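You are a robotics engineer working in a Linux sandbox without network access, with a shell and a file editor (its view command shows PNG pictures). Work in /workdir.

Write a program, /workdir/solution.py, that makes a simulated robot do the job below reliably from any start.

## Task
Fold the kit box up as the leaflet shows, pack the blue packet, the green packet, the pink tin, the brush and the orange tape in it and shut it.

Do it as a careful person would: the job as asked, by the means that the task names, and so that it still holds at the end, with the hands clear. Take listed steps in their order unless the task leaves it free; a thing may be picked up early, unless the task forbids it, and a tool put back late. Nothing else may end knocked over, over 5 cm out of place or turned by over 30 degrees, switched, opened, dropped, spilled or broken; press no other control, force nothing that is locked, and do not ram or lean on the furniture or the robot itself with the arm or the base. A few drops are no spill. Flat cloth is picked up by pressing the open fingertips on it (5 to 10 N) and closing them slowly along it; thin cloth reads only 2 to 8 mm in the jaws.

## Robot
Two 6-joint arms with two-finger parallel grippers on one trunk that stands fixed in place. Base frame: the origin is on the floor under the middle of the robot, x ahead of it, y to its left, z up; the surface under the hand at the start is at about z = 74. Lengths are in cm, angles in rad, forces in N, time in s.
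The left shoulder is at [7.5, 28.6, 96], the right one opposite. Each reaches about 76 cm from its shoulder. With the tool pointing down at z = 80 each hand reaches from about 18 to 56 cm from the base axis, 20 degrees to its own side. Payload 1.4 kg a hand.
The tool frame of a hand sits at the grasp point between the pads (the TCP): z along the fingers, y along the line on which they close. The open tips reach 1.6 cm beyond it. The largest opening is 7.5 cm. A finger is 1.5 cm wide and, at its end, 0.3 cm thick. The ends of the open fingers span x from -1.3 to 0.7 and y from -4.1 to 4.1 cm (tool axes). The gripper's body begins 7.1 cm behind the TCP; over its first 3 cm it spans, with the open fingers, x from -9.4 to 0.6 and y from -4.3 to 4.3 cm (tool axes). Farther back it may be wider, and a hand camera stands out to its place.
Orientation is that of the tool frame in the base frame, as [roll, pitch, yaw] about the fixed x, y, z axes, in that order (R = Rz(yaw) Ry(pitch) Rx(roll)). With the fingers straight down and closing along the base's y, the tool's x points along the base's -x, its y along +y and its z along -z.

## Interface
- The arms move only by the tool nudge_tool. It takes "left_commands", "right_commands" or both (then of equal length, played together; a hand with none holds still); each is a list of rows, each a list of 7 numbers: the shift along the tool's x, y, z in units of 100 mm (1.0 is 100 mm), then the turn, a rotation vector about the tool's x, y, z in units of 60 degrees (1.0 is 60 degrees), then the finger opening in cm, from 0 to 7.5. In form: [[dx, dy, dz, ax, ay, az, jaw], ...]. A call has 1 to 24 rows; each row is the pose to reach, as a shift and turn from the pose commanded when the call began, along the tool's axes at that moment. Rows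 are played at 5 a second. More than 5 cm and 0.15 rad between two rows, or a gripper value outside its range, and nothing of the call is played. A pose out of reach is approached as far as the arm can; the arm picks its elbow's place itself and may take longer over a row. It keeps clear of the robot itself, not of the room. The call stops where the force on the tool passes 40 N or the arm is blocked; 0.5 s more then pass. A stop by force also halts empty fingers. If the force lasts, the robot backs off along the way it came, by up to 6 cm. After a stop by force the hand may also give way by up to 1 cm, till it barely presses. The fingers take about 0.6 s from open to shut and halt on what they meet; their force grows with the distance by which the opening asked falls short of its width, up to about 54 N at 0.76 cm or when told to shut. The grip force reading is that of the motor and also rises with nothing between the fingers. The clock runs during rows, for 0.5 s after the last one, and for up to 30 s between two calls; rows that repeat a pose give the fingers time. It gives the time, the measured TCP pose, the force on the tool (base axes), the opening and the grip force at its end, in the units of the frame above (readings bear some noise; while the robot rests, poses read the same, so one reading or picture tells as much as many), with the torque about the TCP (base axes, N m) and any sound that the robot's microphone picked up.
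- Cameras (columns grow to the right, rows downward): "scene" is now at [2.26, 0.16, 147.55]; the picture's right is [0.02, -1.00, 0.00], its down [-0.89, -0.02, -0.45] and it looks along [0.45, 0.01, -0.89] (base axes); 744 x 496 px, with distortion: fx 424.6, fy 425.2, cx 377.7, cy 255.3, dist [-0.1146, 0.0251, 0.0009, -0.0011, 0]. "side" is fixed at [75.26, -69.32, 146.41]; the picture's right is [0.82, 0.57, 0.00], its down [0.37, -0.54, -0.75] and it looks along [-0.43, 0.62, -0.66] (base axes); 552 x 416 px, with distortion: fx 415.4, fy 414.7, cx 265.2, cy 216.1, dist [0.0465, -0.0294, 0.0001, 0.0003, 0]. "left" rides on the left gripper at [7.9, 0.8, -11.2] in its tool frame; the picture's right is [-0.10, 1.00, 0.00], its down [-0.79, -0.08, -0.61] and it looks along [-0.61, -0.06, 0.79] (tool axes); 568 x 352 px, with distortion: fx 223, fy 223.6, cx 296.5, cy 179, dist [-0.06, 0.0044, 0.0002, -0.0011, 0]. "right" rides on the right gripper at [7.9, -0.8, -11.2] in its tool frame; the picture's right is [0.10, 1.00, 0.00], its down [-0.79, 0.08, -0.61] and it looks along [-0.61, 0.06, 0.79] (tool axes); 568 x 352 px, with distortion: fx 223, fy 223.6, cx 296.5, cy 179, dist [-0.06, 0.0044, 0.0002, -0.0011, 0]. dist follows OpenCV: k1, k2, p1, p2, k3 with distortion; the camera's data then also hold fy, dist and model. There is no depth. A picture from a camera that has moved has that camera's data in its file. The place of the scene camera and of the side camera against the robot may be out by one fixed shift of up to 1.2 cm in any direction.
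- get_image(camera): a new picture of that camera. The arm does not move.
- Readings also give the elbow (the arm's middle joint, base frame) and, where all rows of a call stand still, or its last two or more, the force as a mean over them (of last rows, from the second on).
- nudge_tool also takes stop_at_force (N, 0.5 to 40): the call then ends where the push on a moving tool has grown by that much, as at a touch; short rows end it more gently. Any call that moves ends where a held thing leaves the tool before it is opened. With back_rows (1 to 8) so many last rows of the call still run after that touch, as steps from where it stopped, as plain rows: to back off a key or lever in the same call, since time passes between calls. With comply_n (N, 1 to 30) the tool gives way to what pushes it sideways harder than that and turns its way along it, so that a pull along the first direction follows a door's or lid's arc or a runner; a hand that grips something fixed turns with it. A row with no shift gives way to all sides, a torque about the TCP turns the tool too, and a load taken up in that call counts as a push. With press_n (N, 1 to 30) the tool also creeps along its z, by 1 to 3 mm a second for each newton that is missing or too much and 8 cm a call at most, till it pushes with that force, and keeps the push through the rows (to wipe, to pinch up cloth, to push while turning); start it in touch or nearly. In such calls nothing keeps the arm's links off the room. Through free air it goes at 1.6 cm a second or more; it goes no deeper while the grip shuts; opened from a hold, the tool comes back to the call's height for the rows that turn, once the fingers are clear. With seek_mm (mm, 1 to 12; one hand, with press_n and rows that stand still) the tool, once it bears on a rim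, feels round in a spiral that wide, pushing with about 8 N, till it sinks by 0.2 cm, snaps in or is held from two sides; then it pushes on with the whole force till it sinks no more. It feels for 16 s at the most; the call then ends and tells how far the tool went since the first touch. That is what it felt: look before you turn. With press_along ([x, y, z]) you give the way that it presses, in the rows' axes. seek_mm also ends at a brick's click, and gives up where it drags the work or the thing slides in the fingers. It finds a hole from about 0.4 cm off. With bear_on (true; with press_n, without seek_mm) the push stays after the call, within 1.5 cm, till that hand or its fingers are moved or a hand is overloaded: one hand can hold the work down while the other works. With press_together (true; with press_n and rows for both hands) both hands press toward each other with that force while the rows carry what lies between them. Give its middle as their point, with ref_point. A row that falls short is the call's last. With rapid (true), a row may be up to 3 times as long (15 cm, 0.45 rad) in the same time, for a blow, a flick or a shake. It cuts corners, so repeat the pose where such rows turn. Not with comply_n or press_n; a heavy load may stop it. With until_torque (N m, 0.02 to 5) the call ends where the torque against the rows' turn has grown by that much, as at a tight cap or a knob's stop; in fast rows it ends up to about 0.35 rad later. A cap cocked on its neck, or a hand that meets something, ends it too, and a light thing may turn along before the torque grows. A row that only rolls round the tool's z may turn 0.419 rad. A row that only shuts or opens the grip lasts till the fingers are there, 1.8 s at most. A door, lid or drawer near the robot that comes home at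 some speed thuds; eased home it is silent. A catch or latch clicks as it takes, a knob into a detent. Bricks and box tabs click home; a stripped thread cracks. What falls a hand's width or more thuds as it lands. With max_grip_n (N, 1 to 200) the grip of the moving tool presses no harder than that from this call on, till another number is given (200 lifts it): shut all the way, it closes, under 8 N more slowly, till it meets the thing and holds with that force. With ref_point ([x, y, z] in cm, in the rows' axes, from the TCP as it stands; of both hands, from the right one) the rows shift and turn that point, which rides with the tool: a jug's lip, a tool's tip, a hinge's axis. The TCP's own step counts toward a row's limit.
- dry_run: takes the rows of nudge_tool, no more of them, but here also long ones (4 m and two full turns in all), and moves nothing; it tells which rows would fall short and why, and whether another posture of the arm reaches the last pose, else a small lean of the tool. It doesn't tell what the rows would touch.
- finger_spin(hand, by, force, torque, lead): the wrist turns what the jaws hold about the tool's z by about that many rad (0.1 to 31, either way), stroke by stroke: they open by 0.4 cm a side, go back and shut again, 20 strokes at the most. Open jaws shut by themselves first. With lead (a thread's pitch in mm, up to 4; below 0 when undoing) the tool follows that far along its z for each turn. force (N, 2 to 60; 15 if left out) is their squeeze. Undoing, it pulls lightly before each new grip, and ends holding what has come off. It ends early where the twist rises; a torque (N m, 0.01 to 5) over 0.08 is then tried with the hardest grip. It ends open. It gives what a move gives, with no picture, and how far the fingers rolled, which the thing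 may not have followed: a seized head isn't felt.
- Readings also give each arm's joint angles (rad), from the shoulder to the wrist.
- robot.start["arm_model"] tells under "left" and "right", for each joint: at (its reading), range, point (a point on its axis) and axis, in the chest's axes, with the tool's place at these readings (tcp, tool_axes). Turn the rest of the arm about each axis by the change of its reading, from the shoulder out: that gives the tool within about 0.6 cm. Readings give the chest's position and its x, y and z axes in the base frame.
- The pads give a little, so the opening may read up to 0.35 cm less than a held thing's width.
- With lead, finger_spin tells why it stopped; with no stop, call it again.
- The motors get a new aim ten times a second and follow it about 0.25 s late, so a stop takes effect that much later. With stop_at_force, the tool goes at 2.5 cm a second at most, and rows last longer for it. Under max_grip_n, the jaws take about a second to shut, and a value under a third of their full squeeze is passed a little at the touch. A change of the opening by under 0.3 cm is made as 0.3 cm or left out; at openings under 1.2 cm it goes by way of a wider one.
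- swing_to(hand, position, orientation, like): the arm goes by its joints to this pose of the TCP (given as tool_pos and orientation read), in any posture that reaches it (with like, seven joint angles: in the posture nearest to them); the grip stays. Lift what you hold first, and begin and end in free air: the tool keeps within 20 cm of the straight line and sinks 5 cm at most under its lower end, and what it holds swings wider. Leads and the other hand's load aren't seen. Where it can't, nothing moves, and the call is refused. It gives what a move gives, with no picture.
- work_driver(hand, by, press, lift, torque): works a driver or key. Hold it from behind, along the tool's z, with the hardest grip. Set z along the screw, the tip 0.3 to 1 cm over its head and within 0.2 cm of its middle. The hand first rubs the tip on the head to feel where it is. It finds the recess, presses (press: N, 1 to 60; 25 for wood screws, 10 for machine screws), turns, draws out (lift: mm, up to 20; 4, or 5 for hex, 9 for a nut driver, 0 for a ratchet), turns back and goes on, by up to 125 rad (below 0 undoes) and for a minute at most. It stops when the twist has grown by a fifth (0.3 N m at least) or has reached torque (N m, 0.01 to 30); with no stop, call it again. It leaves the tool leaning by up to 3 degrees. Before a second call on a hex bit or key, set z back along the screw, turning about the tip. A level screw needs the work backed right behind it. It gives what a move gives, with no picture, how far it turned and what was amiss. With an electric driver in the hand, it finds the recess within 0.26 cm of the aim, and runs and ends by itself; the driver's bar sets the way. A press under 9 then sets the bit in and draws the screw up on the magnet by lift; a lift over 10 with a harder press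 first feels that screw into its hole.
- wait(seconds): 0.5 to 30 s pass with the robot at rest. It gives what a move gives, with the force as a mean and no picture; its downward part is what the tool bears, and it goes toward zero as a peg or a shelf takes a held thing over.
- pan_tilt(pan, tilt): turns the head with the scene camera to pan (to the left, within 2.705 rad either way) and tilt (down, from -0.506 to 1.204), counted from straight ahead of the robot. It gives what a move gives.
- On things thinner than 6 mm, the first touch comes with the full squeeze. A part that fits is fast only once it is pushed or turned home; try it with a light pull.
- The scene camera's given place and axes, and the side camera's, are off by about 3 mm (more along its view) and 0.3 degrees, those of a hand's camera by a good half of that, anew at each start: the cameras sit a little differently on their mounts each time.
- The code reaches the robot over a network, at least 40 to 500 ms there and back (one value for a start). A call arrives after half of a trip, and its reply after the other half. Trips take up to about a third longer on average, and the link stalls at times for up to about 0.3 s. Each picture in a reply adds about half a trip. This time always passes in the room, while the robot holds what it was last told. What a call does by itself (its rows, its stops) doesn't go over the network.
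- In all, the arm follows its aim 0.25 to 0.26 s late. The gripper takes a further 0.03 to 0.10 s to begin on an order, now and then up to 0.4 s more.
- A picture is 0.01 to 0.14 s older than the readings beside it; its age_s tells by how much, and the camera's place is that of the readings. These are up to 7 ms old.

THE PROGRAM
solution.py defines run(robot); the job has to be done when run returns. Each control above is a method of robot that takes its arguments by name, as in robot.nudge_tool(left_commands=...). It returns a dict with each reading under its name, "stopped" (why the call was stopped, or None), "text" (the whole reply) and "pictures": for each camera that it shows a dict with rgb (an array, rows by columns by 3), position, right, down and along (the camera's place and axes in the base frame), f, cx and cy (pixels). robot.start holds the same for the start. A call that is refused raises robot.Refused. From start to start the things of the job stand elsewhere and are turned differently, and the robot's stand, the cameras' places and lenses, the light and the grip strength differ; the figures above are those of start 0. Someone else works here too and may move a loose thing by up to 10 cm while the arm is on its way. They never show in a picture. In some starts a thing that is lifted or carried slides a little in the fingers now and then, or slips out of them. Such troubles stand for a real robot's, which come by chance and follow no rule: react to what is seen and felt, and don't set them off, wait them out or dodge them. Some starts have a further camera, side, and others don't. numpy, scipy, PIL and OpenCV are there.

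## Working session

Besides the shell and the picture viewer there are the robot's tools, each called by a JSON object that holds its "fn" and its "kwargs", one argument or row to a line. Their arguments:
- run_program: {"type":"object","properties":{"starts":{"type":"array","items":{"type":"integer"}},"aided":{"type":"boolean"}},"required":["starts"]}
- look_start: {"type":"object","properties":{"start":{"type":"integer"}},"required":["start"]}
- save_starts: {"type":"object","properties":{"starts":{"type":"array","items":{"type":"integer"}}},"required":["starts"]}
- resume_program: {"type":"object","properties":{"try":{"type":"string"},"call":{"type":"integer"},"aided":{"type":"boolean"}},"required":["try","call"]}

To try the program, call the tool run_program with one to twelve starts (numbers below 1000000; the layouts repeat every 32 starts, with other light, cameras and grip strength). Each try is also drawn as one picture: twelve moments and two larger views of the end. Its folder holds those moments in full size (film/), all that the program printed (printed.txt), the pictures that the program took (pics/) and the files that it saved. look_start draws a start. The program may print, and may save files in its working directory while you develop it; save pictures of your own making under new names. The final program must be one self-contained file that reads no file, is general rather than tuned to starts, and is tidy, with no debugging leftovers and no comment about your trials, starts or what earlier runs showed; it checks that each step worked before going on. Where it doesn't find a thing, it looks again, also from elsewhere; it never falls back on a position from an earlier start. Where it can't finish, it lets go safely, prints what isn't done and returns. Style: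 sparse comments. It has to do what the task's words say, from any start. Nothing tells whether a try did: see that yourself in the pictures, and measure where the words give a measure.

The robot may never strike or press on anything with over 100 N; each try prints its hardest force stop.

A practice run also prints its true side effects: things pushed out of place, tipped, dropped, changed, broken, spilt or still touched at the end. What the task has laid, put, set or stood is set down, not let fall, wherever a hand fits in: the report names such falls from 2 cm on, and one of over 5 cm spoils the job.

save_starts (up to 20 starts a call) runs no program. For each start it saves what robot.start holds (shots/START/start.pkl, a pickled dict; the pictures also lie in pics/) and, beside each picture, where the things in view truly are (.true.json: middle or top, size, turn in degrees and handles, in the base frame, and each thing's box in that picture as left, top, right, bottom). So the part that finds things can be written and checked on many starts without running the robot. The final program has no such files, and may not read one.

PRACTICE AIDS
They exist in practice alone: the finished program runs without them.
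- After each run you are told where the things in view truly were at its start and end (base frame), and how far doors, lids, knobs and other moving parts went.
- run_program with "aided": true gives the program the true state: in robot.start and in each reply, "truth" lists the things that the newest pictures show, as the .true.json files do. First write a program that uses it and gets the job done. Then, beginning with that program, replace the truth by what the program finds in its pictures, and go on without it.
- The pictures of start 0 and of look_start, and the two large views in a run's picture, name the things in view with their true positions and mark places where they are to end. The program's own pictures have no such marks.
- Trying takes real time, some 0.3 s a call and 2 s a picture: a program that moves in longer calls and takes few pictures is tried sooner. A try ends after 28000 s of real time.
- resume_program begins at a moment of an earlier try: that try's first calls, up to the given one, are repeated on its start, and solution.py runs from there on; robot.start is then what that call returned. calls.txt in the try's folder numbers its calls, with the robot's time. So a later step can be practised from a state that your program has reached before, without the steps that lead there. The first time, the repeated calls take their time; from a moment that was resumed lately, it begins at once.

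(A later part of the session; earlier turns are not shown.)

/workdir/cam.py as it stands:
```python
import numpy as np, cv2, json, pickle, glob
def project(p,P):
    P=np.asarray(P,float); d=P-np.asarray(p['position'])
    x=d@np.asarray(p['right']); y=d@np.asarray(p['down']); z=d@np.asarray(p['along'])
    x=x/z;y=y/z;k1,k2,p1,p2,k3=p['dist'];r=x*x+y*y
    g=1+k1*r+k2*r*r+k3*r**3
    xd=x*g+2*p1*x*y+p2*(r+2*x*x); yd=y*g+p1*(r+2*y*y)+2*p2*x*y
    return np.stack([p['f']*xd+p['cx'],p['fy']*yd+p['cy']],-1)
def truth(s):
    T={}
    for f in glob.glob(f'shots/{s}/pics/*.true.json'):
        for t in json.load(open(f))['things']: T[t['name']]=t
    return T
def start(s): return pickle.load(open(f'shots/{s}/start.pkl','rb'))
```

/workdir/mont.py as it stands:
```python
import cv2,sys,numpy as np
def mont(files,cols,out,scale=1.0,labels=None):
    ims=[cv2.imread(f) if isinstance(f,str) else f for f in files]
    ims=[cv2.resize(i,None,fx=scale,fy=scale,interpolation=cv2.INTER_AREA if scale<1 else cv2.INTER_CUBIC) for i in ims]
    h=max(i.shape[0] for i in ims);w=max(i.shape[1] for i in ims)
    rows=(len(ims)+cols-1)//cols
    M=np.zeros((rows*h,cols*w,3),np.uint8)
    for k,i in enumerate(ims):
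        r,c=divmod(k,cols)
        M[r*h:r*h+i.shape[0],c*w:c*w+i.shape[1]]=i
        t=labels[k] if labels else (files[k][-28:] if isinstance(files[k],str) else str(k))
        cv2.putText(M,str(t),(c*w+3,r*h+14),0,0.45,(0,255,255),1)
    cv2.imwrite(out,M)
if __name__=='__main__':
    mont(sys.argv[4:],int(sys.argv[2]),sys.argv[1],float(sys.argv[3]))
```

View /workdir/v/a.png

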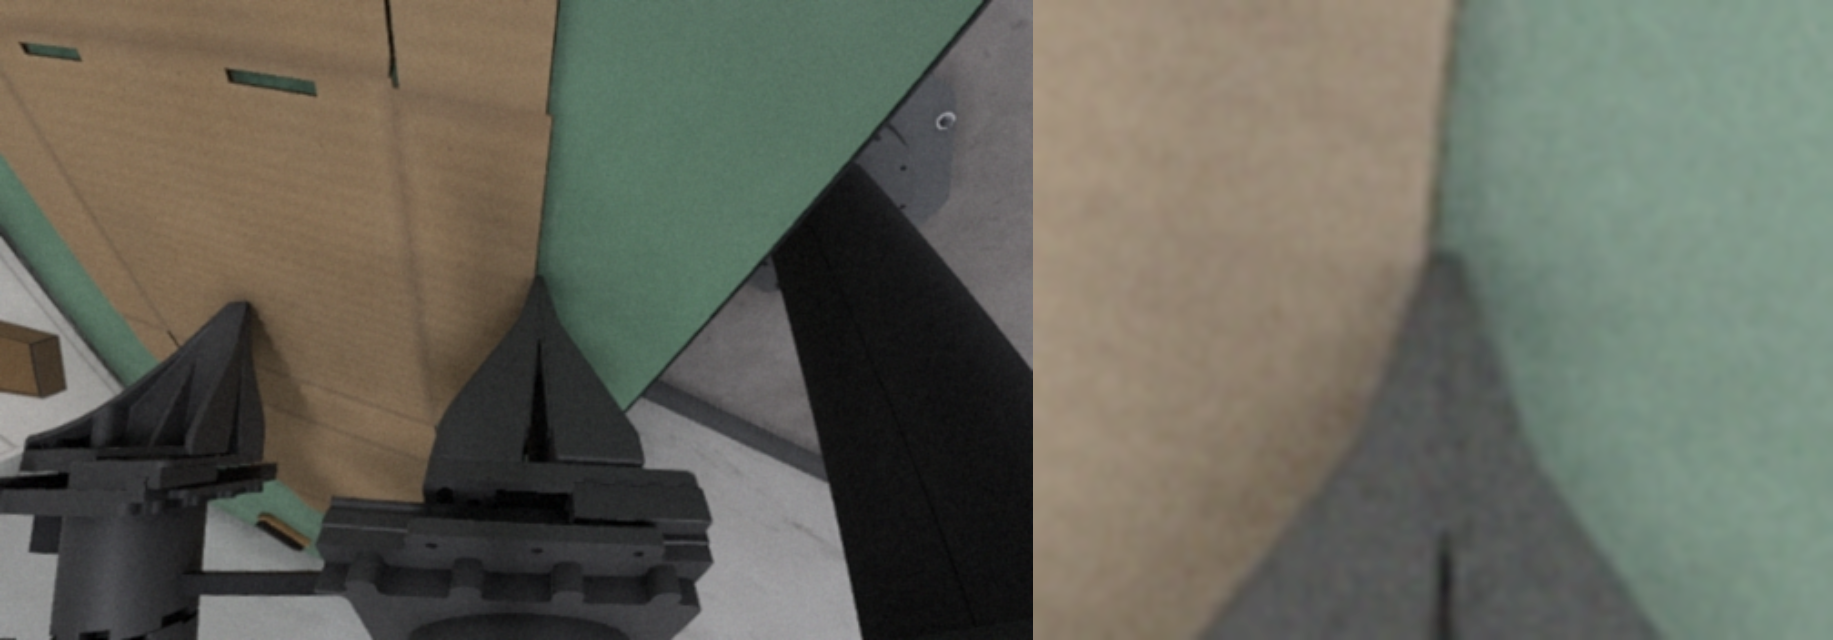

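```bash
cd /workdir; ls; cat src/a_base.py; cat src/c_arm.py
```

```text
an1.py
an2.py
an3.py
box.py
cam.py
e1.py
e2.py
e3.py
e4.py
fit0.py
lib0.py
lib1.py
mock.py
mont.py
pics
runs
shots
solution.py
src
start0
v
import numpy as np
import cv2
from scipy.spatial.transform import Rotation

DEG = np.pi / 180
EX, EY, EZ = np.eye(3)
HANDS = ('left', 'right')
TIP = np.array([0.05, 0., 1.6])


class Trouble(Exception):
    """A step that cannot be completed."""


def vec(*a):
    return np.array(a, float)


def unit(v):
    v = np.asarray(v, float)
    return v / np.linalg.norm(v)


def skew(a):
    return np.array([[0, -a[2], a[1]], [a[2], 0, -a[0]], [-a[1], a[0], 0]], float)


def rotv(v):
    return cv2.Rodrigues(np.asarray(v, float))[0]


def logr(R):
    w = vec(R[2, 1] - R[1, 2], R[0, 2] - R[2, 0], R[1, 0] - R[0, 1]) / 2
    s, c = np.sqrt(w @ w), (R[0, 0] + R[1, 1] + R[2, 2] - 1) / 2
    if c < -0.9:
        return Rotation.from_matrix(R).as_rotvec()
    return w * (np.arctan2(s, c) / s if s > 1e-9 else 1.)


def cross(a, b):
    a, b = np.asarray(a, float), np.asarray(b, float)
    return a[..., [1, 2, 0]] * b[..., [2, 0, 1]] - a[..., [2, 0, 1]] * b[..., [1, 2, 0]]


def frame(z, x):
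    z = unit(z)
    x = unit(np.asarray(x, float) - z * (z @ x))
    return np.c_[x, cross(z, x), z]


def wrap(a, period=2 * np.pi):
    return (a + period / 2) % period - period / 2


# ---------------------------------------------------------------- arms

JOINTS = [0, 1, 3, 4, 5, 6]
STIFF = vec(80, 80, 80, 10, 10, 10)                      # N m / rad
DRAG, LOAD_DRAG = vec(.42, .42, .36, .11, .115, .115), 0.15
FLEX = vec(.04, .04, .03, .42, .35, .35) * DEG           # rad / N m, beyond the encoders
PLAY = vec(.16, .07, .02, .03, .08, .06) * DEG


class Arm:
    """Kinematics of one arm and a model of its soft joints."""

    def __init__(self, name, start):
        m, chest = start['arm_model'][name], np.array(start['chest position'])
        self.name, self.side = name, 1 if name == 'left' else -1
        self.q0 = np.array(m['at'])[JOINTS]
        self.lo, self.hi = np.array(m['range'])[JOINTS].T
        self.points = np.array(m['point'])[JOINTS] + chest
        self.axes = np.array([unit(m['axis'][j]) for j in JOINTS])
        self.gens = [(skew(a), skew(a) @ skew(a)) for a in self.axes]
        self.p0 = np.array(m['tcp']) + chest
        self.R0 = Rotation.from_matrix(np.array(m['tool_axes']).T).as_matrix()
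        self.offset = np.zeros(6)
        self.read(start)
        self.cmd = self.q.copy()
        self.aim = self.fk(self.q)[:2]
        self.jaw = self.width
        self.rub = np.zeros(6)
        self.force = np.zeros(3)
        self.goal = None

    def fk(self, q):
        R, t = np.eye(3), np.zeros(3)
        P, A = np.empty((6, 3)), np.empty((6, 3))
        d = q - self.q0
        s, c = np.sin(d), 1 - np.cos(d)
        for i, (K, KK) in enumerate(self.gens):
            P[i], A[i] = R @ self.points[i] + t, R @ self.axes[i]
            R = R + R @ (s[i] * K + c[i] * KK)
            t = P[i] - R @ self.points[i]
        return R @ self.p0 + t, R @ self.R0, P, A

    def ik(self, p, R, q, steps=40):
        """Joint angles for a TCP pose, and what is left of the error in cm."""
        q = np.array(q, float)
        for _ in range(steps):
            pc, Rc, P, A = self.fk(q)
            e = np.concatenate([p - pc, 20 * logr(R @ Rc.T)])
            if e @ e < 1e-5:
                break
            J = np.vstack([cross(A, pc - P).T, 20 * A.T])
            d = np.linalg.solve(J.T @ J + np.eye(6) * min(4., .05 + e @ e), J.T @ e)
            new = np.clip(q + d * min(1., .5 / max(abs(d).max(), 1e-9)), self.lo, self.hi)
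            if abs(new - q).max() < 1e-5:
                break
            q = new
        return q, float(np.sqrt(e @ e))

    def read(self, reply):
        p = np.array(reply[self.name + '_tool_pos'])
        R = Rotation.from_euler('xyz', reply[self.name + '_orientation']).as_matrix()
        self.q = self.ik(p, R, np.array(reply[self.name + '_joint angles'])[JOINTS])[0]
        self.width = reply[self.name + '_grip_width']

    def torques(self, q, force, ref=TIP):
        """Joint torques of the arm's weight and of a push by the tool."""
        p, R, P, A = self.fk(q)
        mass = vec(0, 1.2, 1., .45, .35, .6) * 9.8
        at = np.array([P[0], (P[1] + P[2]) / 2, (P[2] + P[3]) / 2, P[4], P[5], p + R @ vec(-4, 0, -8)])
        moment = np.cumsum((mass[:, None] * at)[::-1], 0)[::-1] - np.cumsum(mass[::-1])[::-1, None] * P
        weight = (cross(moment, -EZ) * A).sum(1) / 100
        return weight, cross(A, p + R @ ref - P) @ force / 100

    def hidden(self, q, force, rub):
        """True joint angles minus read ones."""
        weight, push = self.torques(q, force)
        return self.offset + FLEX * (weight - push) - PLAY * rub

    def true_q(self):
        return self.q + self.hidden(self.q, self.force, self.rub)

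    def pose(self, ref=TIP):
        p, R = self.fk(self.true_q())[:2]
        return p + R @ ref, R

    def lag(self):
        """Joint torques that the motors exert beyond the arm's weight."""
        return (self.cmd - self.q) * STIFF

    def felt(self, ref=TIP):
        """The push of the tool, as the joints' deflection shows it."""
        p, R, P, A = self.fk(self.q)
        weight, push = self.torques(self.q, self.force, ref)
        drag = DRAG + LOAD_DRAG * abs(push - weight)
        J = cross(A, p + R @ ref - P) / 100 / drag[:, None]
        return np.linalg.lstsq(J, self.lag() / drag - self.rub, rcond=None)[0]

    def commands(self, track, ref=TIP):
        """Motor aims for a list of (true joint angles, push): deflection and friction are added in."""
        out, last, rub = [], self.q if self.goal is None else self.goal, self.rub
        for theta, force in track:
            weight, push = self.torques(theta, force, ref)
            q = theta - self.offset - FLEX * (weight - push)
            rub = np.clip(rub + (q - last) / (0.12 * DEG), -1, 1)
            last = q
            drag = DRAG + LOAD_DRAG * abs(push - weight)
            out.append(np.clip(q + PLAY * rub + (push + rub * drag) / STIFF, self.lo + .004, self.hi - .004))
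        self.rub, self.goal, self.force = rub, last, np.array(track[-1][1], float)
        return out
```

```bash
cd /workdir; cat src/x_dev.py; cat box.py; cat fit0.py; cat e4.py; cat mock.py
```

```text
import pickle
np.set_printoptions(precision=2,suppress=True,linewidth=170)
class X:
    def __init__(s,robot):
        s.robot=robot; s.r=robot.start; s.arm={h:Arm(h,s.r) for h in HANDS}; s.T={}; s.upd(s.r); s.D=[]
        s.way={h:(a.true_q(),) for h,a in s.arm.items()}
    def upd(s,r):
        for t in r.get('truth',[]): s.T[t['name']]=t
    def pic(s,*cams):
        for c in cams: r=s.robot.get_image(camera=c); s.upd(r)
        s.last=r
        return r['pictures'][c]
    def ang(s,r=None):
        return {t['name'][8:].replace('left ','l').replace('right ','r'):t['now'] for t in (r or s.r).get('truth',[]) if abs(t.get('now',0))>.5}
    def box(s):
        b=s.T['kit box']; R=rotv([0,0,np.radians(b['yaw'])]); c=np.array([*b['centre'][:2],74.])
        s.Rb,s.c=R,c
        return (lambda u,v,z: c+R@np.array([u,v,z],float)),R
    def send(s,Q,J,tag='',hold=1,ref=TIP,**kw):
        n=max(len(q) for q in Q.values()); Q2={h:[] for h in Q}; J2={h:[] for h in Q}; last={h:s.arm[h].cmd for h in Q}
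        for k in range(n):
            new={h:Q[h][min(k,len(Q[h])-1)] for h in Q}; m=1
            for h in Q:
                (p0,R0),(p1,R1)=s.arm[h].fk(last[h])[:2],s.arm[h].fk(new[h])[:2]
                m=max(m,int(max(np.linalg.norm(p1-p0)/4.5,np.linalg.norm(logr(R0.T@R1))/.135))+1)
            for h in Q:
                for i in range(1,m+1): Q2[h].append(last[h]+(new[h]-last[h])*i/m); J2[h].append(J[h][min(k,len(J[h])-1)])
            last=new
        Q,J=Q2,J2; n=max(len(q) for q in Q.values())+hold
        for i in range(0,n,24):
            args={}
            for h in Q:
                a=s.arm[h]; pc,Rc=a.aim; rows=[]
                for k in range(i,min(n,i+24)):
                    a.cmd=Q[h][min(k,len(Q[h])-1)]; a.jaw=J[h][min(k,len(J[h])-1)]; p,R=a.aim=a.fk(a.cmd)[:2]
                    rows.append([*(Rc.T@(p-pc)/10),*(logr(Rc.T@R)/(np.pi/3)),a.jaw])
                args[h+'_commands']=rows
            r=s.r=s.robot.nudge_tool(**args,**kw); s.upd(r)
            for a in s.arm.values(): a.read(r)
            extra=[l for l in r['text'].split('\n') if not l.startswith(('left_','right_','clock','chest','head','left joints','right joints'))]
            if extra: print('  !',extra)
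        if tag is not None:
          for h in Q:
            a=s.arm[h]; p,R=a.pose(ref); Rb=s.Rb
            print(tag,h[0],Rb.T@(p-s.c),'e',Rb.T@(p-a.fk(s.way[h][0])[0]-a.fk(s.way[h][0])[1]@ref),'F',(Rb.T@a.felt(ref)).round(1),'w',a.width,s.ang())
        return r
    def track(s,h,wps,v=3,ref=TIP):
        a=s.arm[h]; th=s.way[h][0]; p0,R0=a.fk(th)[:2]; p0=p0+R0@ref; F0=a.force; j0=a.jaw; T=[];J=[]
        for w in wps:
            p,R,F,j=(list(w)+[None]*3)[:4]; p=p0 if p is None else np.array(p,float); R=R0 if R is None else R; F=F0 if F is None else np.array(F,float); j=j0 if j is None else j
            d=logr(R0.T@R); n=int(max(np.linalg.norm(p-p0)/v,np.linalg.norm(d)/min(.1,v*.06),np.linalg.norm(F-F0)/2))+1
            for k in range(1,n+1):
                t=k/n; Rk=R0@rotv(d*t); th,e=a.ik(p0+(p-p0)*t-Rk@ref,Rk,th); T.append((th,F0+(F-F0)*t)); J.append(j0+(j-j0)*t)
            if e>.1: print('  ik short',h,round(e,2),th)
            p0,R0,F0,j0=p,R,F,j
        s.way[h]=(th,)
        return a.commands(T,ref),J
    def path(s,h,wps,v=3,ref=TIP,**kw):
        Q,J=s.track(h,wps,v,ref); return s.send({h:Q},{h:J},ref=ref,**kw)
    def go(s,h,p,R=None,F=None,j=None,**kw): return s.path(h,[(p,R,F,j)],**kw)
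    def both(s,W,v=3,**kw):
        t={h:s.track(h,W[h],v) for h in W}; return s.send({h:t[h][0] for h in t},{h:t[h][1] for h in t},**kw)
    def calib(s):
        B,Rb=s.box(); rows={h:[] for h in HANDS}; Y={h:[] for h in HANDS}
        for (x,y,z),tilt,roll in (((40,16,90),.2,0),((38,13,86),.3,1.1),((50,14,88),.6,-.9),((36,18,84),0,-.5)):
            W={}
            for h,a in s.arm.items():
                p=vec(x,y*a.side+2,z); rad=unit([x-6,p[1]-30*a.side,0])
                W[h]=[(p,rotv(cross(rad,EZ)*tilt)@rotv(EZ*roll*a.side)@frame(-EZ,-rad),None,3)]
            s.both(W,tag=None)
            for h,a in s.arm.items():
                p=s.pic(h); Rc,tc=campose(p); pr,Rr,P,A=a.fk(a.q); pt,Rt=a.fk(a.true_q())[:2]; Q=Rt@Rr.T
                Rc,tc=Q@Rc,pt+Q@(tc-pr)
                R,t,n,m,sd,rms=fit_blank(p,Rb.T@Rc,Rb.T@(tc-s.c)); R=Rb@R;t=Rb@t+s.c
                if sd[:3].max()>.3: continue
                J=np.r_[cross(A,tc-P).T,20*A.T]; C=np.zeros((6,6)); C[:3,:3]=Rt; C[3:,3:]=Rt*20
                rows[h].append(np.c_[J,C]); Y[h].append(np.r_[t-tc,20*logr(R@Rc.T)])
        for h,a in s.arm.items():
            A=np.vstack(rows[h]); y=np.concatenate(Y[h]); w=.08/np.r_[np.ones(6)*2*DEG,[.13]*3,[.17*DEG]*3]
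            c=np.linalg.solve(A.T@A+np.diag(w**2),A.T@y); a.offset=c[:6]; s.way[h]=(s.way[h][0]+c[:6],)
            print('cal',h,len(rows[h]),c[:6]/DEG,c[6:9],(y-A@c).std().round(2))
def mirror(P): return [(-u,v) for u,v in P]
def sym(P): return P+mirror(P)[::-1]
EAR=[(10.5,8.8),(15.05,8.8),(15.05,12.8),(13.9,14.7),(10.5,14.7)]
WING=[(9.7,15.0),(11.6,16.05),(13.1,18.0),(14.05,19.6),(14.05,29.5),(9.7,31.05)]
# name: parent, point on the crease, its axis, outline as the blank lies flat
PANELS={
 'base':(None,None,None,sym([(10.15,-9.15),(10.15,9.15)])),
 'front':('base',(0,-9.15),(-1,0),sym([(10.2,-14.2),(10.2,-9.15)])),
 'top':('front',(0,-14.2),(-1,0),sym([(9.85,-14.9),(9.85,-14.2)])),
 'inner':('top',(0,-14.9),(-1,0),sym([(9.55,-19.82),(9.85,-14.9)])),
 'back':('base',(0,9.15),(1,0),sym([(10.2,9.15),(10.2,14.2)])),
 'lid':('back',(0,14.2),(1,0),sym([(9.7,14.2),(9.7,31.55)])),
 'flap':('lid',(0,31.55),(1,0),sym([(9.4,31.55),(8.15,35.92)])),
}
for _s in (1,-1):
    _m=lambda P:[(_s*u,v) for u,v in P]
    PANELS['side',_s]=('base',(10.15*_s,0),(0,-_s),_m([(10.15,-8.8),(15.2,-8.8),(15.2,8.8),(10.15,8.8)]))
    PANELS['bear',_s]=(('side',_s),(0,8.8),(1,0),_m(EAR))
    PANELS['fear',_s]=(('side',_s),(0,-8.8),(-1,0),_m([(u,-v) for u,v in EAR]))
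    PANELS['wing',_s]=('lid',(9.7*_s,0),(0,-_s),_m(WING))
def frames(ang):
    F={}
    for n,(par,pt,ax,_) in PANELS.items():
        if par is None: F[n]=(np.eye(3),np.zeros(3)); continue
        Q=rotv(np.radians(ang.get(n,0))*np.array([*ax,0.])); c=np.array([*pt,.15]); R,t=F[par]
        F[n]=(R@Q,t+R@(c-Q@c))
    return F
def blank_points():
    P=[];N=[];K=[]
    def add(a,b,kind,step=.6):
        a,b=np.array(a,float),np.array(b,float); L=np.linalg.norm(b-a); n=max(1,int((L-.6)/step)); d=(b-a)/L
        for t in (np.arange(n)+.5)/n*(L-.6)+.3:
            for s in (1,-1):
                p=a+d*t; P.append([s*p[0],p[1],.3]); N.append([s*d[1],-d[0],0]); K.append(kind)
    for line in ([(0,-19.82),(3.8,-19.82)],[(7.6,-19.82),(9.55,-19.82),(9.85,-15.)],[(10.5,-14.7),(13.9,-14.7),(15.05,-12.8),(15.05,-8.8)],[(15.2,-8.8),(15.2,8.8)],[(15.05,8.8),(15.05,12.8),(13.9,14.7),(11.5,14.7)],WING[1:],[(9.4,31.55),(8.15,35.92),(0,35.92)]):
        for a,b in zip(line,line[1:]): add(a,b,0)
    for v,u in ((-9.15,10),(9.15,10),(14.2,9.5),(31.55,9.3),(-14.55,9.7)): add((0,v),(u,v),1)
    add((10.15,-8.5),(10.15,8.5),1); add((9.7,15.5),(9.7,30.5),1)
    add((10.6,8.8),(15,8.8),1); add((10.6,-8.8),(15,-8.8),1)
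    return np.array(P),np.array(N),np.array(K)
BP,BN,BK=blank_points()
def proj(p,c):
    z=np.maximum(c[...,2],1e-3); x=c[...,0]/z;y=c[...,1]/z;k1,k2,p1,p2,k3=p['dist'];r=np.minimum(x*x+y*y,4)
    g=1+k1*r+k2*r*r+k3*r**3
    return np.stack([p['f']*(x*g+2*p1*x*y+p2*(r+2*x*x))+p['cx'],p['fy']*(y*g+p1*(r+2*y*y)+2*p2*x*y)+p['cy']],-1)
def fit_blank(p,Rc,tc,dbg=None):
    """Rc,tc: camera pose in the box frame"""
    rgb=cv2.GaussianBlur(p['rgb'].astype(np.float32),(0,0),.7); H,W=rgb.shape[:2]
    lum=rgb.sum(-1)+10; ch=(rgb[...,0]-rgb[...,1])/lum; L=np.log(lum)
    x=np.zeros(6)
    def cam(x,P): 
        return (P-tc-x[:3])@(rotv(x[3:]/20)@Rc)
    for it,rng in enumerate((14,10,6,4,3,3)):
        c=cam(x,BP); m=proj(p,c); ok=(c[:,2]>3)&(m[:,0]>4)&(m[:,0]<W-5)&(m[:,1]>4)&(m[:,1]<H-5)
        P,N,K,m=BP[ok],BN[ok],BK[ok],m[ok]
        t=proj(p,cam(x,P+.1*np.cross([0,0,1],N)))-m; n=np.c_[t[:,1],-t[:,0]]; n/=np.linalg.norm(n,axis=1)[:,None]
        sc=((proj(p,cam(x,P+.1*N))-m)*n).sum(1)*10; n*=np.sign(sc)[:,None]; sc=abs(sc)
        s=np.arange(-rng-6,rng+6.1,.5); S=(m[:,None]+s[None,:,None]*n[:,None]).astype(np.float32)
        tt=np.c_[n[:,1],-n[:,0]][:,None].astype(np.float32)
        get=lambda im: sum(cv2.remap(im,(S+k*tt)[...,0],(S+k*tt)[...,1],cv2.INTER_LINEAR,borderMode=cv2.BORDER_REPLICATE) for k in (-1.5,0,1.5))/3
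        C,Lm=get(ch),get(L); cm=np.median(cv2.remap(L,m[K==1,:1].astype(np.float32),m[K==1,1:].astype(np.float32),1))
        i=np.arange(12,len(s)-12)
        step=(C[:,i-3]-C[:,i+3])/.08*(Lm[:,i+8]>cm-.8)
        w=np.clip(np.round(sc*.45*2),4,12).astype(int)[:,None]; g=lambda j:np.take_along_axis(Lm,j,1)
        ridge=np.minimum(g(i-w),g(i+w))-Lm[:,i]; ridge=(.5*ridge+.25*(g(i-w)+g(i+w)-2*Lm[:,i]))/.06*(ridge>0)*(ridge<.25)*(Lm[:,i]>cm-.6)
        sco=np.where(K[:,None]==0,step,ridge); j=(sco*np.exp(-.3*(s[i]/rng)**2)).argmax(1).clip(1,len(i)-2); r=np.arange(len(j))
        a,b,c_=sco[r,j-1],sco[r,j],sco[r,j+1]; d=s[i][j]+.5*np.clip(.5*(a-c_)/np.minimum(a-2*b+c_,-1e-6),-1,1)
        good=b>.5; wt=np.where(K==0,1,.6)*good*(sc>2)
        tgt=(m*n).sum(1)+d
        for k in range(4):
            res=lambda x:(proj(p,cam(x,P))*n).sum(1)-tgt
            r0=res(x); Jm=np.array([(res(x+1e-3*e)-r0)/1e-3 for e in np.eye(6)]).T
            w2=wt/(1+(r0/(rng/3 if k<2 else rng/4))**2)**2*1.0
            Hh=Jm.T@(Jm*w2[:,None])*.3+np.eye(6)*1.
            x=x-np.linalg.solve(Hh,Jm.T@(w2*r0)*.3+x*1.)
    inl=(abs(r0)<1.2)&(wt>0)
    if dbg is not None:
        im=cv2.resize(p['rgb'][...,::-1],None,fx=1.5,fy=1.5)
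        for (u,v),g in zip(proj(p,cam(x,P)),inl): cv2.circle(im,(int(u*1.5+.75),int(v*1.5+.75)),1,(0,255,0) if g else (0,0,255),-1)
        dbg.append(im)
    return rotv(x[3:]/20)@Rc,tc+x[:3],inl.sum(),len(inl),np.sqrt(np.diag(np.linalg.inv(Hh))),r0[inl].std()
def campose(p): return Rotation.from_matrix(np.c_[p['right'],p['down'],p['along']]).as_matrix(),np.array(p['position'])
def run(robot):
    x=X(robot); x.calib(); B,Rb=x.box(); D=lambda *a:Rb@vec(*a)
    RL=frame(D(.35,-.55,-.8),D(-1,0,0))
    x.go('left',B(1,3,6),RL,j=0); x.path('left',[(B(1,3,1),),(B(1,3,.3),),(None,None,(0,0,-10))],v=.5)
    ref=TIP+vec(0,0,0)
    RR=frame(D(.25,.1,-.95),D(0,-1,0))
    x.go('right',B(-16.2,-3,5),RR,j=0)
    x.path('right',[(B(-16.2,-3,1),),(B(-16.2,-3,0),),(None,None,D(0,0,-1))],v=.3,tag='land')
    x.go('right',B(-15.5,-3,0),None,D(5,0,-1),v=.2,tag='push'); x.pic('right')
    def arc(a): return B(-10.15-5.3*np.cos(a*DEG),-3,5*np.sin(a*DEG)),None,D(5*np.cos(a*DEG)+np.sin(a*DEG),0,np.cos(a*DEG)-5*np.sin(a*DEG)*np.cos(a*DEG))
    for a in (10,20,35,50):
        x.path('right',[arc(a)],v=.3,tag=f'a{a}')
    x.pic('right','side')
    for u in (-12,-10.5,-9,-8):
        x.go('right',B(u,-3,3.3),None,D(1,0,0),v=.4,tag=f'u{u}')
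        x.go('right',B(-15,-3,3.5),None,D(0,0,0),v=1,tag='back',hold=3)
    x.pic('right','scene','side')
    print(x.ang(robot.wait(seconds=10)))
"""Kinematic stand-in to catch coding errors and unreachable rows before a real try."""
import sys,runpy,copy,numpy as np,cv2,os
from scipy.spatial.transform import Rotation
from cam import start,truth
G=runpy.run_path('solution.py'); Arm,rotv=G['Arm'],G['rotv']
class Mock:
    class Refused(Exception): pass
    def __init__(s,n):
        s.start=start(n); s.start['truth']=list(truth(n).values()); s.a={h:Arm(h,s.start) for h in ('left','right')}; s.n=0
        s.aim={h:a.fk(a.q)[:2] for h,a in s.a.items()}; s.mount={}
        for h,(p,R) in s.aim.items():
            c=s.start['pictures'][h]; s.mount[h]=(R.T@(c['position']-p),R.T@np.c_[c['right'],c['down'],c['along']])
    def reply(s):
        r={k:v for k,v in s.start.items() if k not in('pictures','arm_model')}; r['text']='clock: 0'; r['pictures']={}; s.n+=1
        for h,a in s.a.items():
            p,R=a.fk(a.q)[:2]; r[h+'_tool_pos']=list(p); r[h+'_orientation']=list(Rotation.from_matrix(R).as_euler('xyz')); r[h+'_joint angles']=list(np.insert(a.q,2,0)); r[h+'_grip_width']=a.jaw
        return r
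    def nudge_tool(s,left_commands=None,right_commands=None,**kw):
        for h,rows in (('left',left_commands),('right',right_commands)):
            if rows is None: continue
            assert 1<=len(rows)<=24; p0,R0=s.aim[h]; a=s.a[h]; lp,lR=p0,R0
            for r in np.array(rows):
                p,R=p0+R0@r[:3]*10,R0@rotv(r[3:6]*np.pi/3); assert 0<=r[6]<=7.5
                if np.linalg.norm(p-lp)>5 or np.linalg.norm(G['logr'](lR.T@R))>.15: raise s.Refused('row too long')
                a.q,e=a.ik(p,R,a.q); a.jaw=r[6]; lp,lR=p,R
            s.aim[h]=p,R
        return s.reply()
    def wait(s,seconds): return s.reply()
    def pan_tilt(s,pan,tilt): return s.reply()
    def get_image(s,camera):
        c=dict(s.start['pictures'][camera])
        if camera in s.a:
            p,R=s.a[camera].fk(s.a[camera].q)[:2]; t,Q=s.mount[camera]; c['position']=p+R@t; c['right'],c['down'],c['along']=(R@Q).T
            sc=s.start['pictures']['scene']; H,W=c['rgb'].shape[:2]; u,v=np.meshgrid(np.arange(W),np.arange(H))
            m=cv2.undistortPoints(np.stack([u,v],-1).reshape(-1,1,2).astype(float),np.array([[c['f'],0,c['cx']],[0,c['fy'],c['cy']],[0,0,1]]),np.array(c['dist'],float)).reshape(H,W,2)
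            d=np.dstack([m,np.ones((H,W))])@(R@Q).T; P=c['position']+d*((74.3-c['position'][2])/np.minimum(d[...,2],-.01))[...,None]
            from cam import project
            m=project(sc,P).astype(np.float32); c['rgb']=cv2.remap(sc['rgb'],m[...,0],m[...,1],1)
        return dict(pictures={camera:c},truth=s.start['truth'],text='taken',stopped=None)
m=Mock(int(sys.argv[1])); os.makedirs('/tmp/mock',exist_ok=True); os.chdir('/tmp/mock') if 0 else None
G['run'](m); print('calls',m.n)
```

View /workdir/start0/pics/000_scene.png

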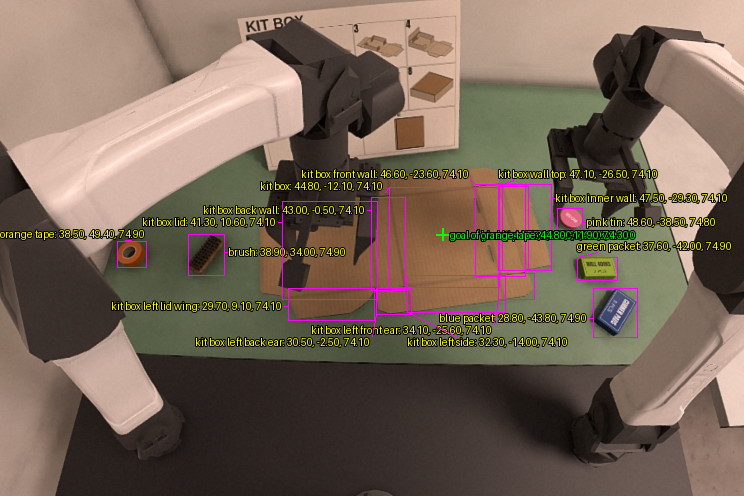

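```bash
cd /workdir; ls runs runs/009*/ runs/009*/pics v; cat runs/009*/printed.txt; python3 -c "
from cam import *
for k,t in truth(11).items(): print(k,t)
"
```

```text
runs:
003_start4
004_start12
005_start11
006_start11
006_start27
006_start4
007_start11
008_start11
009_start11

runs/009_start11/:
calls.txt
film
film.png
pics
printed.txt
solution.py

runs/009_start11/pics:
000_left.json
000_left.png
000_right.json
000_right.png
000_scene.json
000_scene.png
000_side.json
000_side.png
002_left.json
002_left.png
003_right.json
003_right.png
006_left.json
006_left.png
007_right.json
007_right.png
009_left.json
009_left.png
010_right.json
010_right.png
013_left.json
013_left.png
014_right.json
014_right.png
023_right.json
023_right.png
029_right.json
029_right.png
030_side.json
030_side.png
042_right.json
042_right.png
043_scene.json
043_scene.png
044_side.json
044_side.png

v:
a.png
b.png
blank.npy
hid.pkl
cal left 4 [-1.06  0.8  -1.34  1.4  -1.1   1.32] [ 0.01  0.13 -0.04] 0.07
cal right 4 [-0.32 -1.8   1.44 -1.61 -0.98  1.82] [ 0.23  0.09 -0.08] 0.04
 l [1.16 3.09 5.75] e [ 0.16  0.09 -0.25] F [-0.1 -0.3 -0.3] w 0.0 {}
 l [0.87 2.96 0.22] e [-0.13 -0.04 -0.08] F [-0.2  1.1 -8.6] w 0.0 {}
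 r [-16.21  -2.98   4.99] e [-0.01  0.02 -0.01] F [-0.1 -0.1 -0.1] w 0.0 {}
land r [-16.13  -2.94   0.35] e [0.07 0.06 0.35] F [ 1.3 -0.2 -4.9] w 0.0 {}
push r [-15.26  -3.02   0.3 ] e [ 0.24 -0.02  0.3 ] F [ 5.6  0.  -3.6] w 0.0 {}
a10 r [-11.96  -2.57   2.8 ] e [3.41 0.43 1.93] F [ 0.7  0.7 -0.1] w 0.0 {}
a20 r [-11.85  -2.61   3.18] e [3.29 0.39 1.47] F [-0.3  0.6  0.9] w 0.0 {}
a35 r [-11.98  -2.54   3.76] e [2.51 0.47 0.89] F [0.2 0.1 0.7] w 0.0 {}
a50 r [-11.63  -2.64   4.45] e [1.93 0.36 0.62] F [0.5 0.1 0.2] w 0.0 {}
u-12 r [-11.66  -2.87   3.43] e [0.34 0.13 0.13] F [ 1.1 -0.1 -1.6] w 0.0 {}
back r [-15.09  -3.05   3.47] e [-0.09 -0.05 -0.03] F [-0.3  0.   0.7] w 0.0 {}
u-10.5 r [-10.07  -2.92   3.37] e [0.43 0.08 0.07] F [ 0.8  0.  -0.4] w 0.0 {}
back r [-15.05  -2.98   3.48] e [-0.05  0.02 -0.02] F [-0.2 -0.1  0.5] w 0.0 {}
u-9 r [-8.66 -2.96  3.35] e [0.34 0.04 0.05] F [0.3 0.  0.4] w 0.0 {}
back r [-14.92  -2.87   3.27] e [ 0.08  0.13 -0.23] F [-0.3 -0.2  0.3] w 0.0 {}
u-8 r [-7.81 -3.02  3.39] e [ 0.2  -0.02  0.09] F [0.5 0.1 0.3] w 0.0 {}
back r [-14.9   -2.88   3.32] e [ 0.1   0.12 -0.18] F [-0.6 -0.2  0.6] w 0.0 {}
{}
kit box {'name': 'kit box', 'centre': [49.5, -1.9, 74.1], 'size': [20.3, 18.3, 0.3], 'yaw': 13.0, 'tilt': 0, 'foot_top_z': [74.0, 74.3], 'box': [36, 142, 157, 227]}
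blue packet {'name': 'blue packet', 'centre': [43.0, -38.9, 74.9], 'size': [8.0, 4.5, 1.8], 'yaw': -87.0, 'tilt': 0, 'foot_top_z': [74.0, 75.8]}
kit box inside {'name': 'kit box inside', 'top': [49.4, -1.8, 74.3], 'size': [17.6, 14.6], 'yaw': 13.0}
green packet {'name': 'green packet', 'centre': [61.7, -36.9, 74.9], 'size': [6.5, 4.0, 1.8], 'yaw': 159.0, 'tilt': 0, 'foot_top_z': [74.0, 75.8], 'box': [2, 214, 30, 237]}
pink tin {'name': 'pink tin', 'centre': [64.7, -28.5, 74.8], 'size': [4.6, 4.6, 1.7], 'yaw': -102.0, 'tilt': 0, 'foot_top_z': [74.0, 75.7], 'box': [36, 226, 58, 241]}
brush {'name': 'brush', 'centre': [54.5, 52.0, 74.9], 'size': [8.0, 3.0, 1.9], 'yaw': 142.0, 'tilt': 0, 'foot_top_z': [74.0, 75.9], 'box': [319, 193, 352, 223]}
orange tape {'name': 'orange tape', 'centre': [69.8, 36.7, 74.9], 'size': [5.0, 5.0, 1.8], 'yaw': -47.0, 'tilt': 0, 'foot_top_z': [74.0, 75.8], 'box': [263, 242, 283, 258]}
kit box lid flap {'name': 'kit box lid flap', 'centre': [41.7, 30.9, 74.1], 'handles': [[41.4, 32.2, 74.1]], 'moves': 'turns', 'axis': [0.97, 0.23, 0.0], 'pivot': [42.2, 28.8, 74.1], 'now': 0.0, 'shut_open': [90.0, 0.0], 'box': [194, 116, 255, 194]}
kit box left lid wing {'name': 'kit box left lid wing', 'centre': [32.7, 18.0, 74.1], 'handles': [[31.0, 18.8, 74.1]], 'moves': 'turns', 'axis': [-0.23, 0.97, 0.0], 'pivot': [34.8, 18.2, 74.1], 'now': 0.0, 'shut_open': [90.0, 0.0], 'box': [114, 94, 190, 138]}
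kit box lid {'name': 'kit box lid', 'centre': [44.2, 20.4, 74.1], 'moves': 'turns', 'axis': [0.97, 0.23, 0.0], 'pivot': [46.2, 12.0, 74.1], 'now': 0.0, 'shut_open': [90.0, 0.0], 'box': [116, 114, 223, 211]}
kit box right lid wing {'name': 'kit box right lid wing', 'centre': [55.5, 23.4, 74.1], 'handles': [[56.7, 24.9, 74.1]], 'moves': 'turns', 'axis': [0.23, -0.97, 0.0], 'pivot': [53.6, 22.6, 74.1], 'now': 0.0, 'shut_open': [90.0, 0.0], 'box': [176, 208, 186, 214]}
kit box left front ear {'name': 'kit box left front ear', 'centre': [39.8, -16.3, 74.1], 'handles': [[41.3, -18.2, 74.1]], 'moves': 'turns', 'axis': [-0.97, -0.23, 0.0], 'pivot': [39.0, -13.4, 74.1], 'now': -0.0, 'shut_open': [90.0, 0.0], 'box': [4, 144, 35, 168]}
```

```bash
cd /workdir; python3 mont.py v/a.png 2 1.3 runs/009_start11/pics/023_right.png runs/009_start11/pics/029_right.png runs/009_start11/pics/030_side.png runs/009_start11/pics/042_right.png; ls runs/009_start11/film; cat runs/009_start11/pics/023_right.json | head -c 1500
```

```text
00_0s.png
01_7s.png
02_12s.png
03_18s.png
04_25s.png
05_32s.png
06_45s.png
07_51s.png
08_58s.png
09_61s.png
10_72s.png
11_72s.png
{"position": [35.66, -17.15, 86.09], "right": [-0.8973, -0.3506, -0.2682], "down": [-0.4398, 0.6562, 0.6131], "along": [-0.0389, 0.6681, -0.7431], "f": 223.0, "cx": 296.5, "cy": 179.0, "fy": 223.6, "dist": [-0.06, 0.0044, 0.0002, -0.0011, 0], "model": "radial", "age_s": 0.025}
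```

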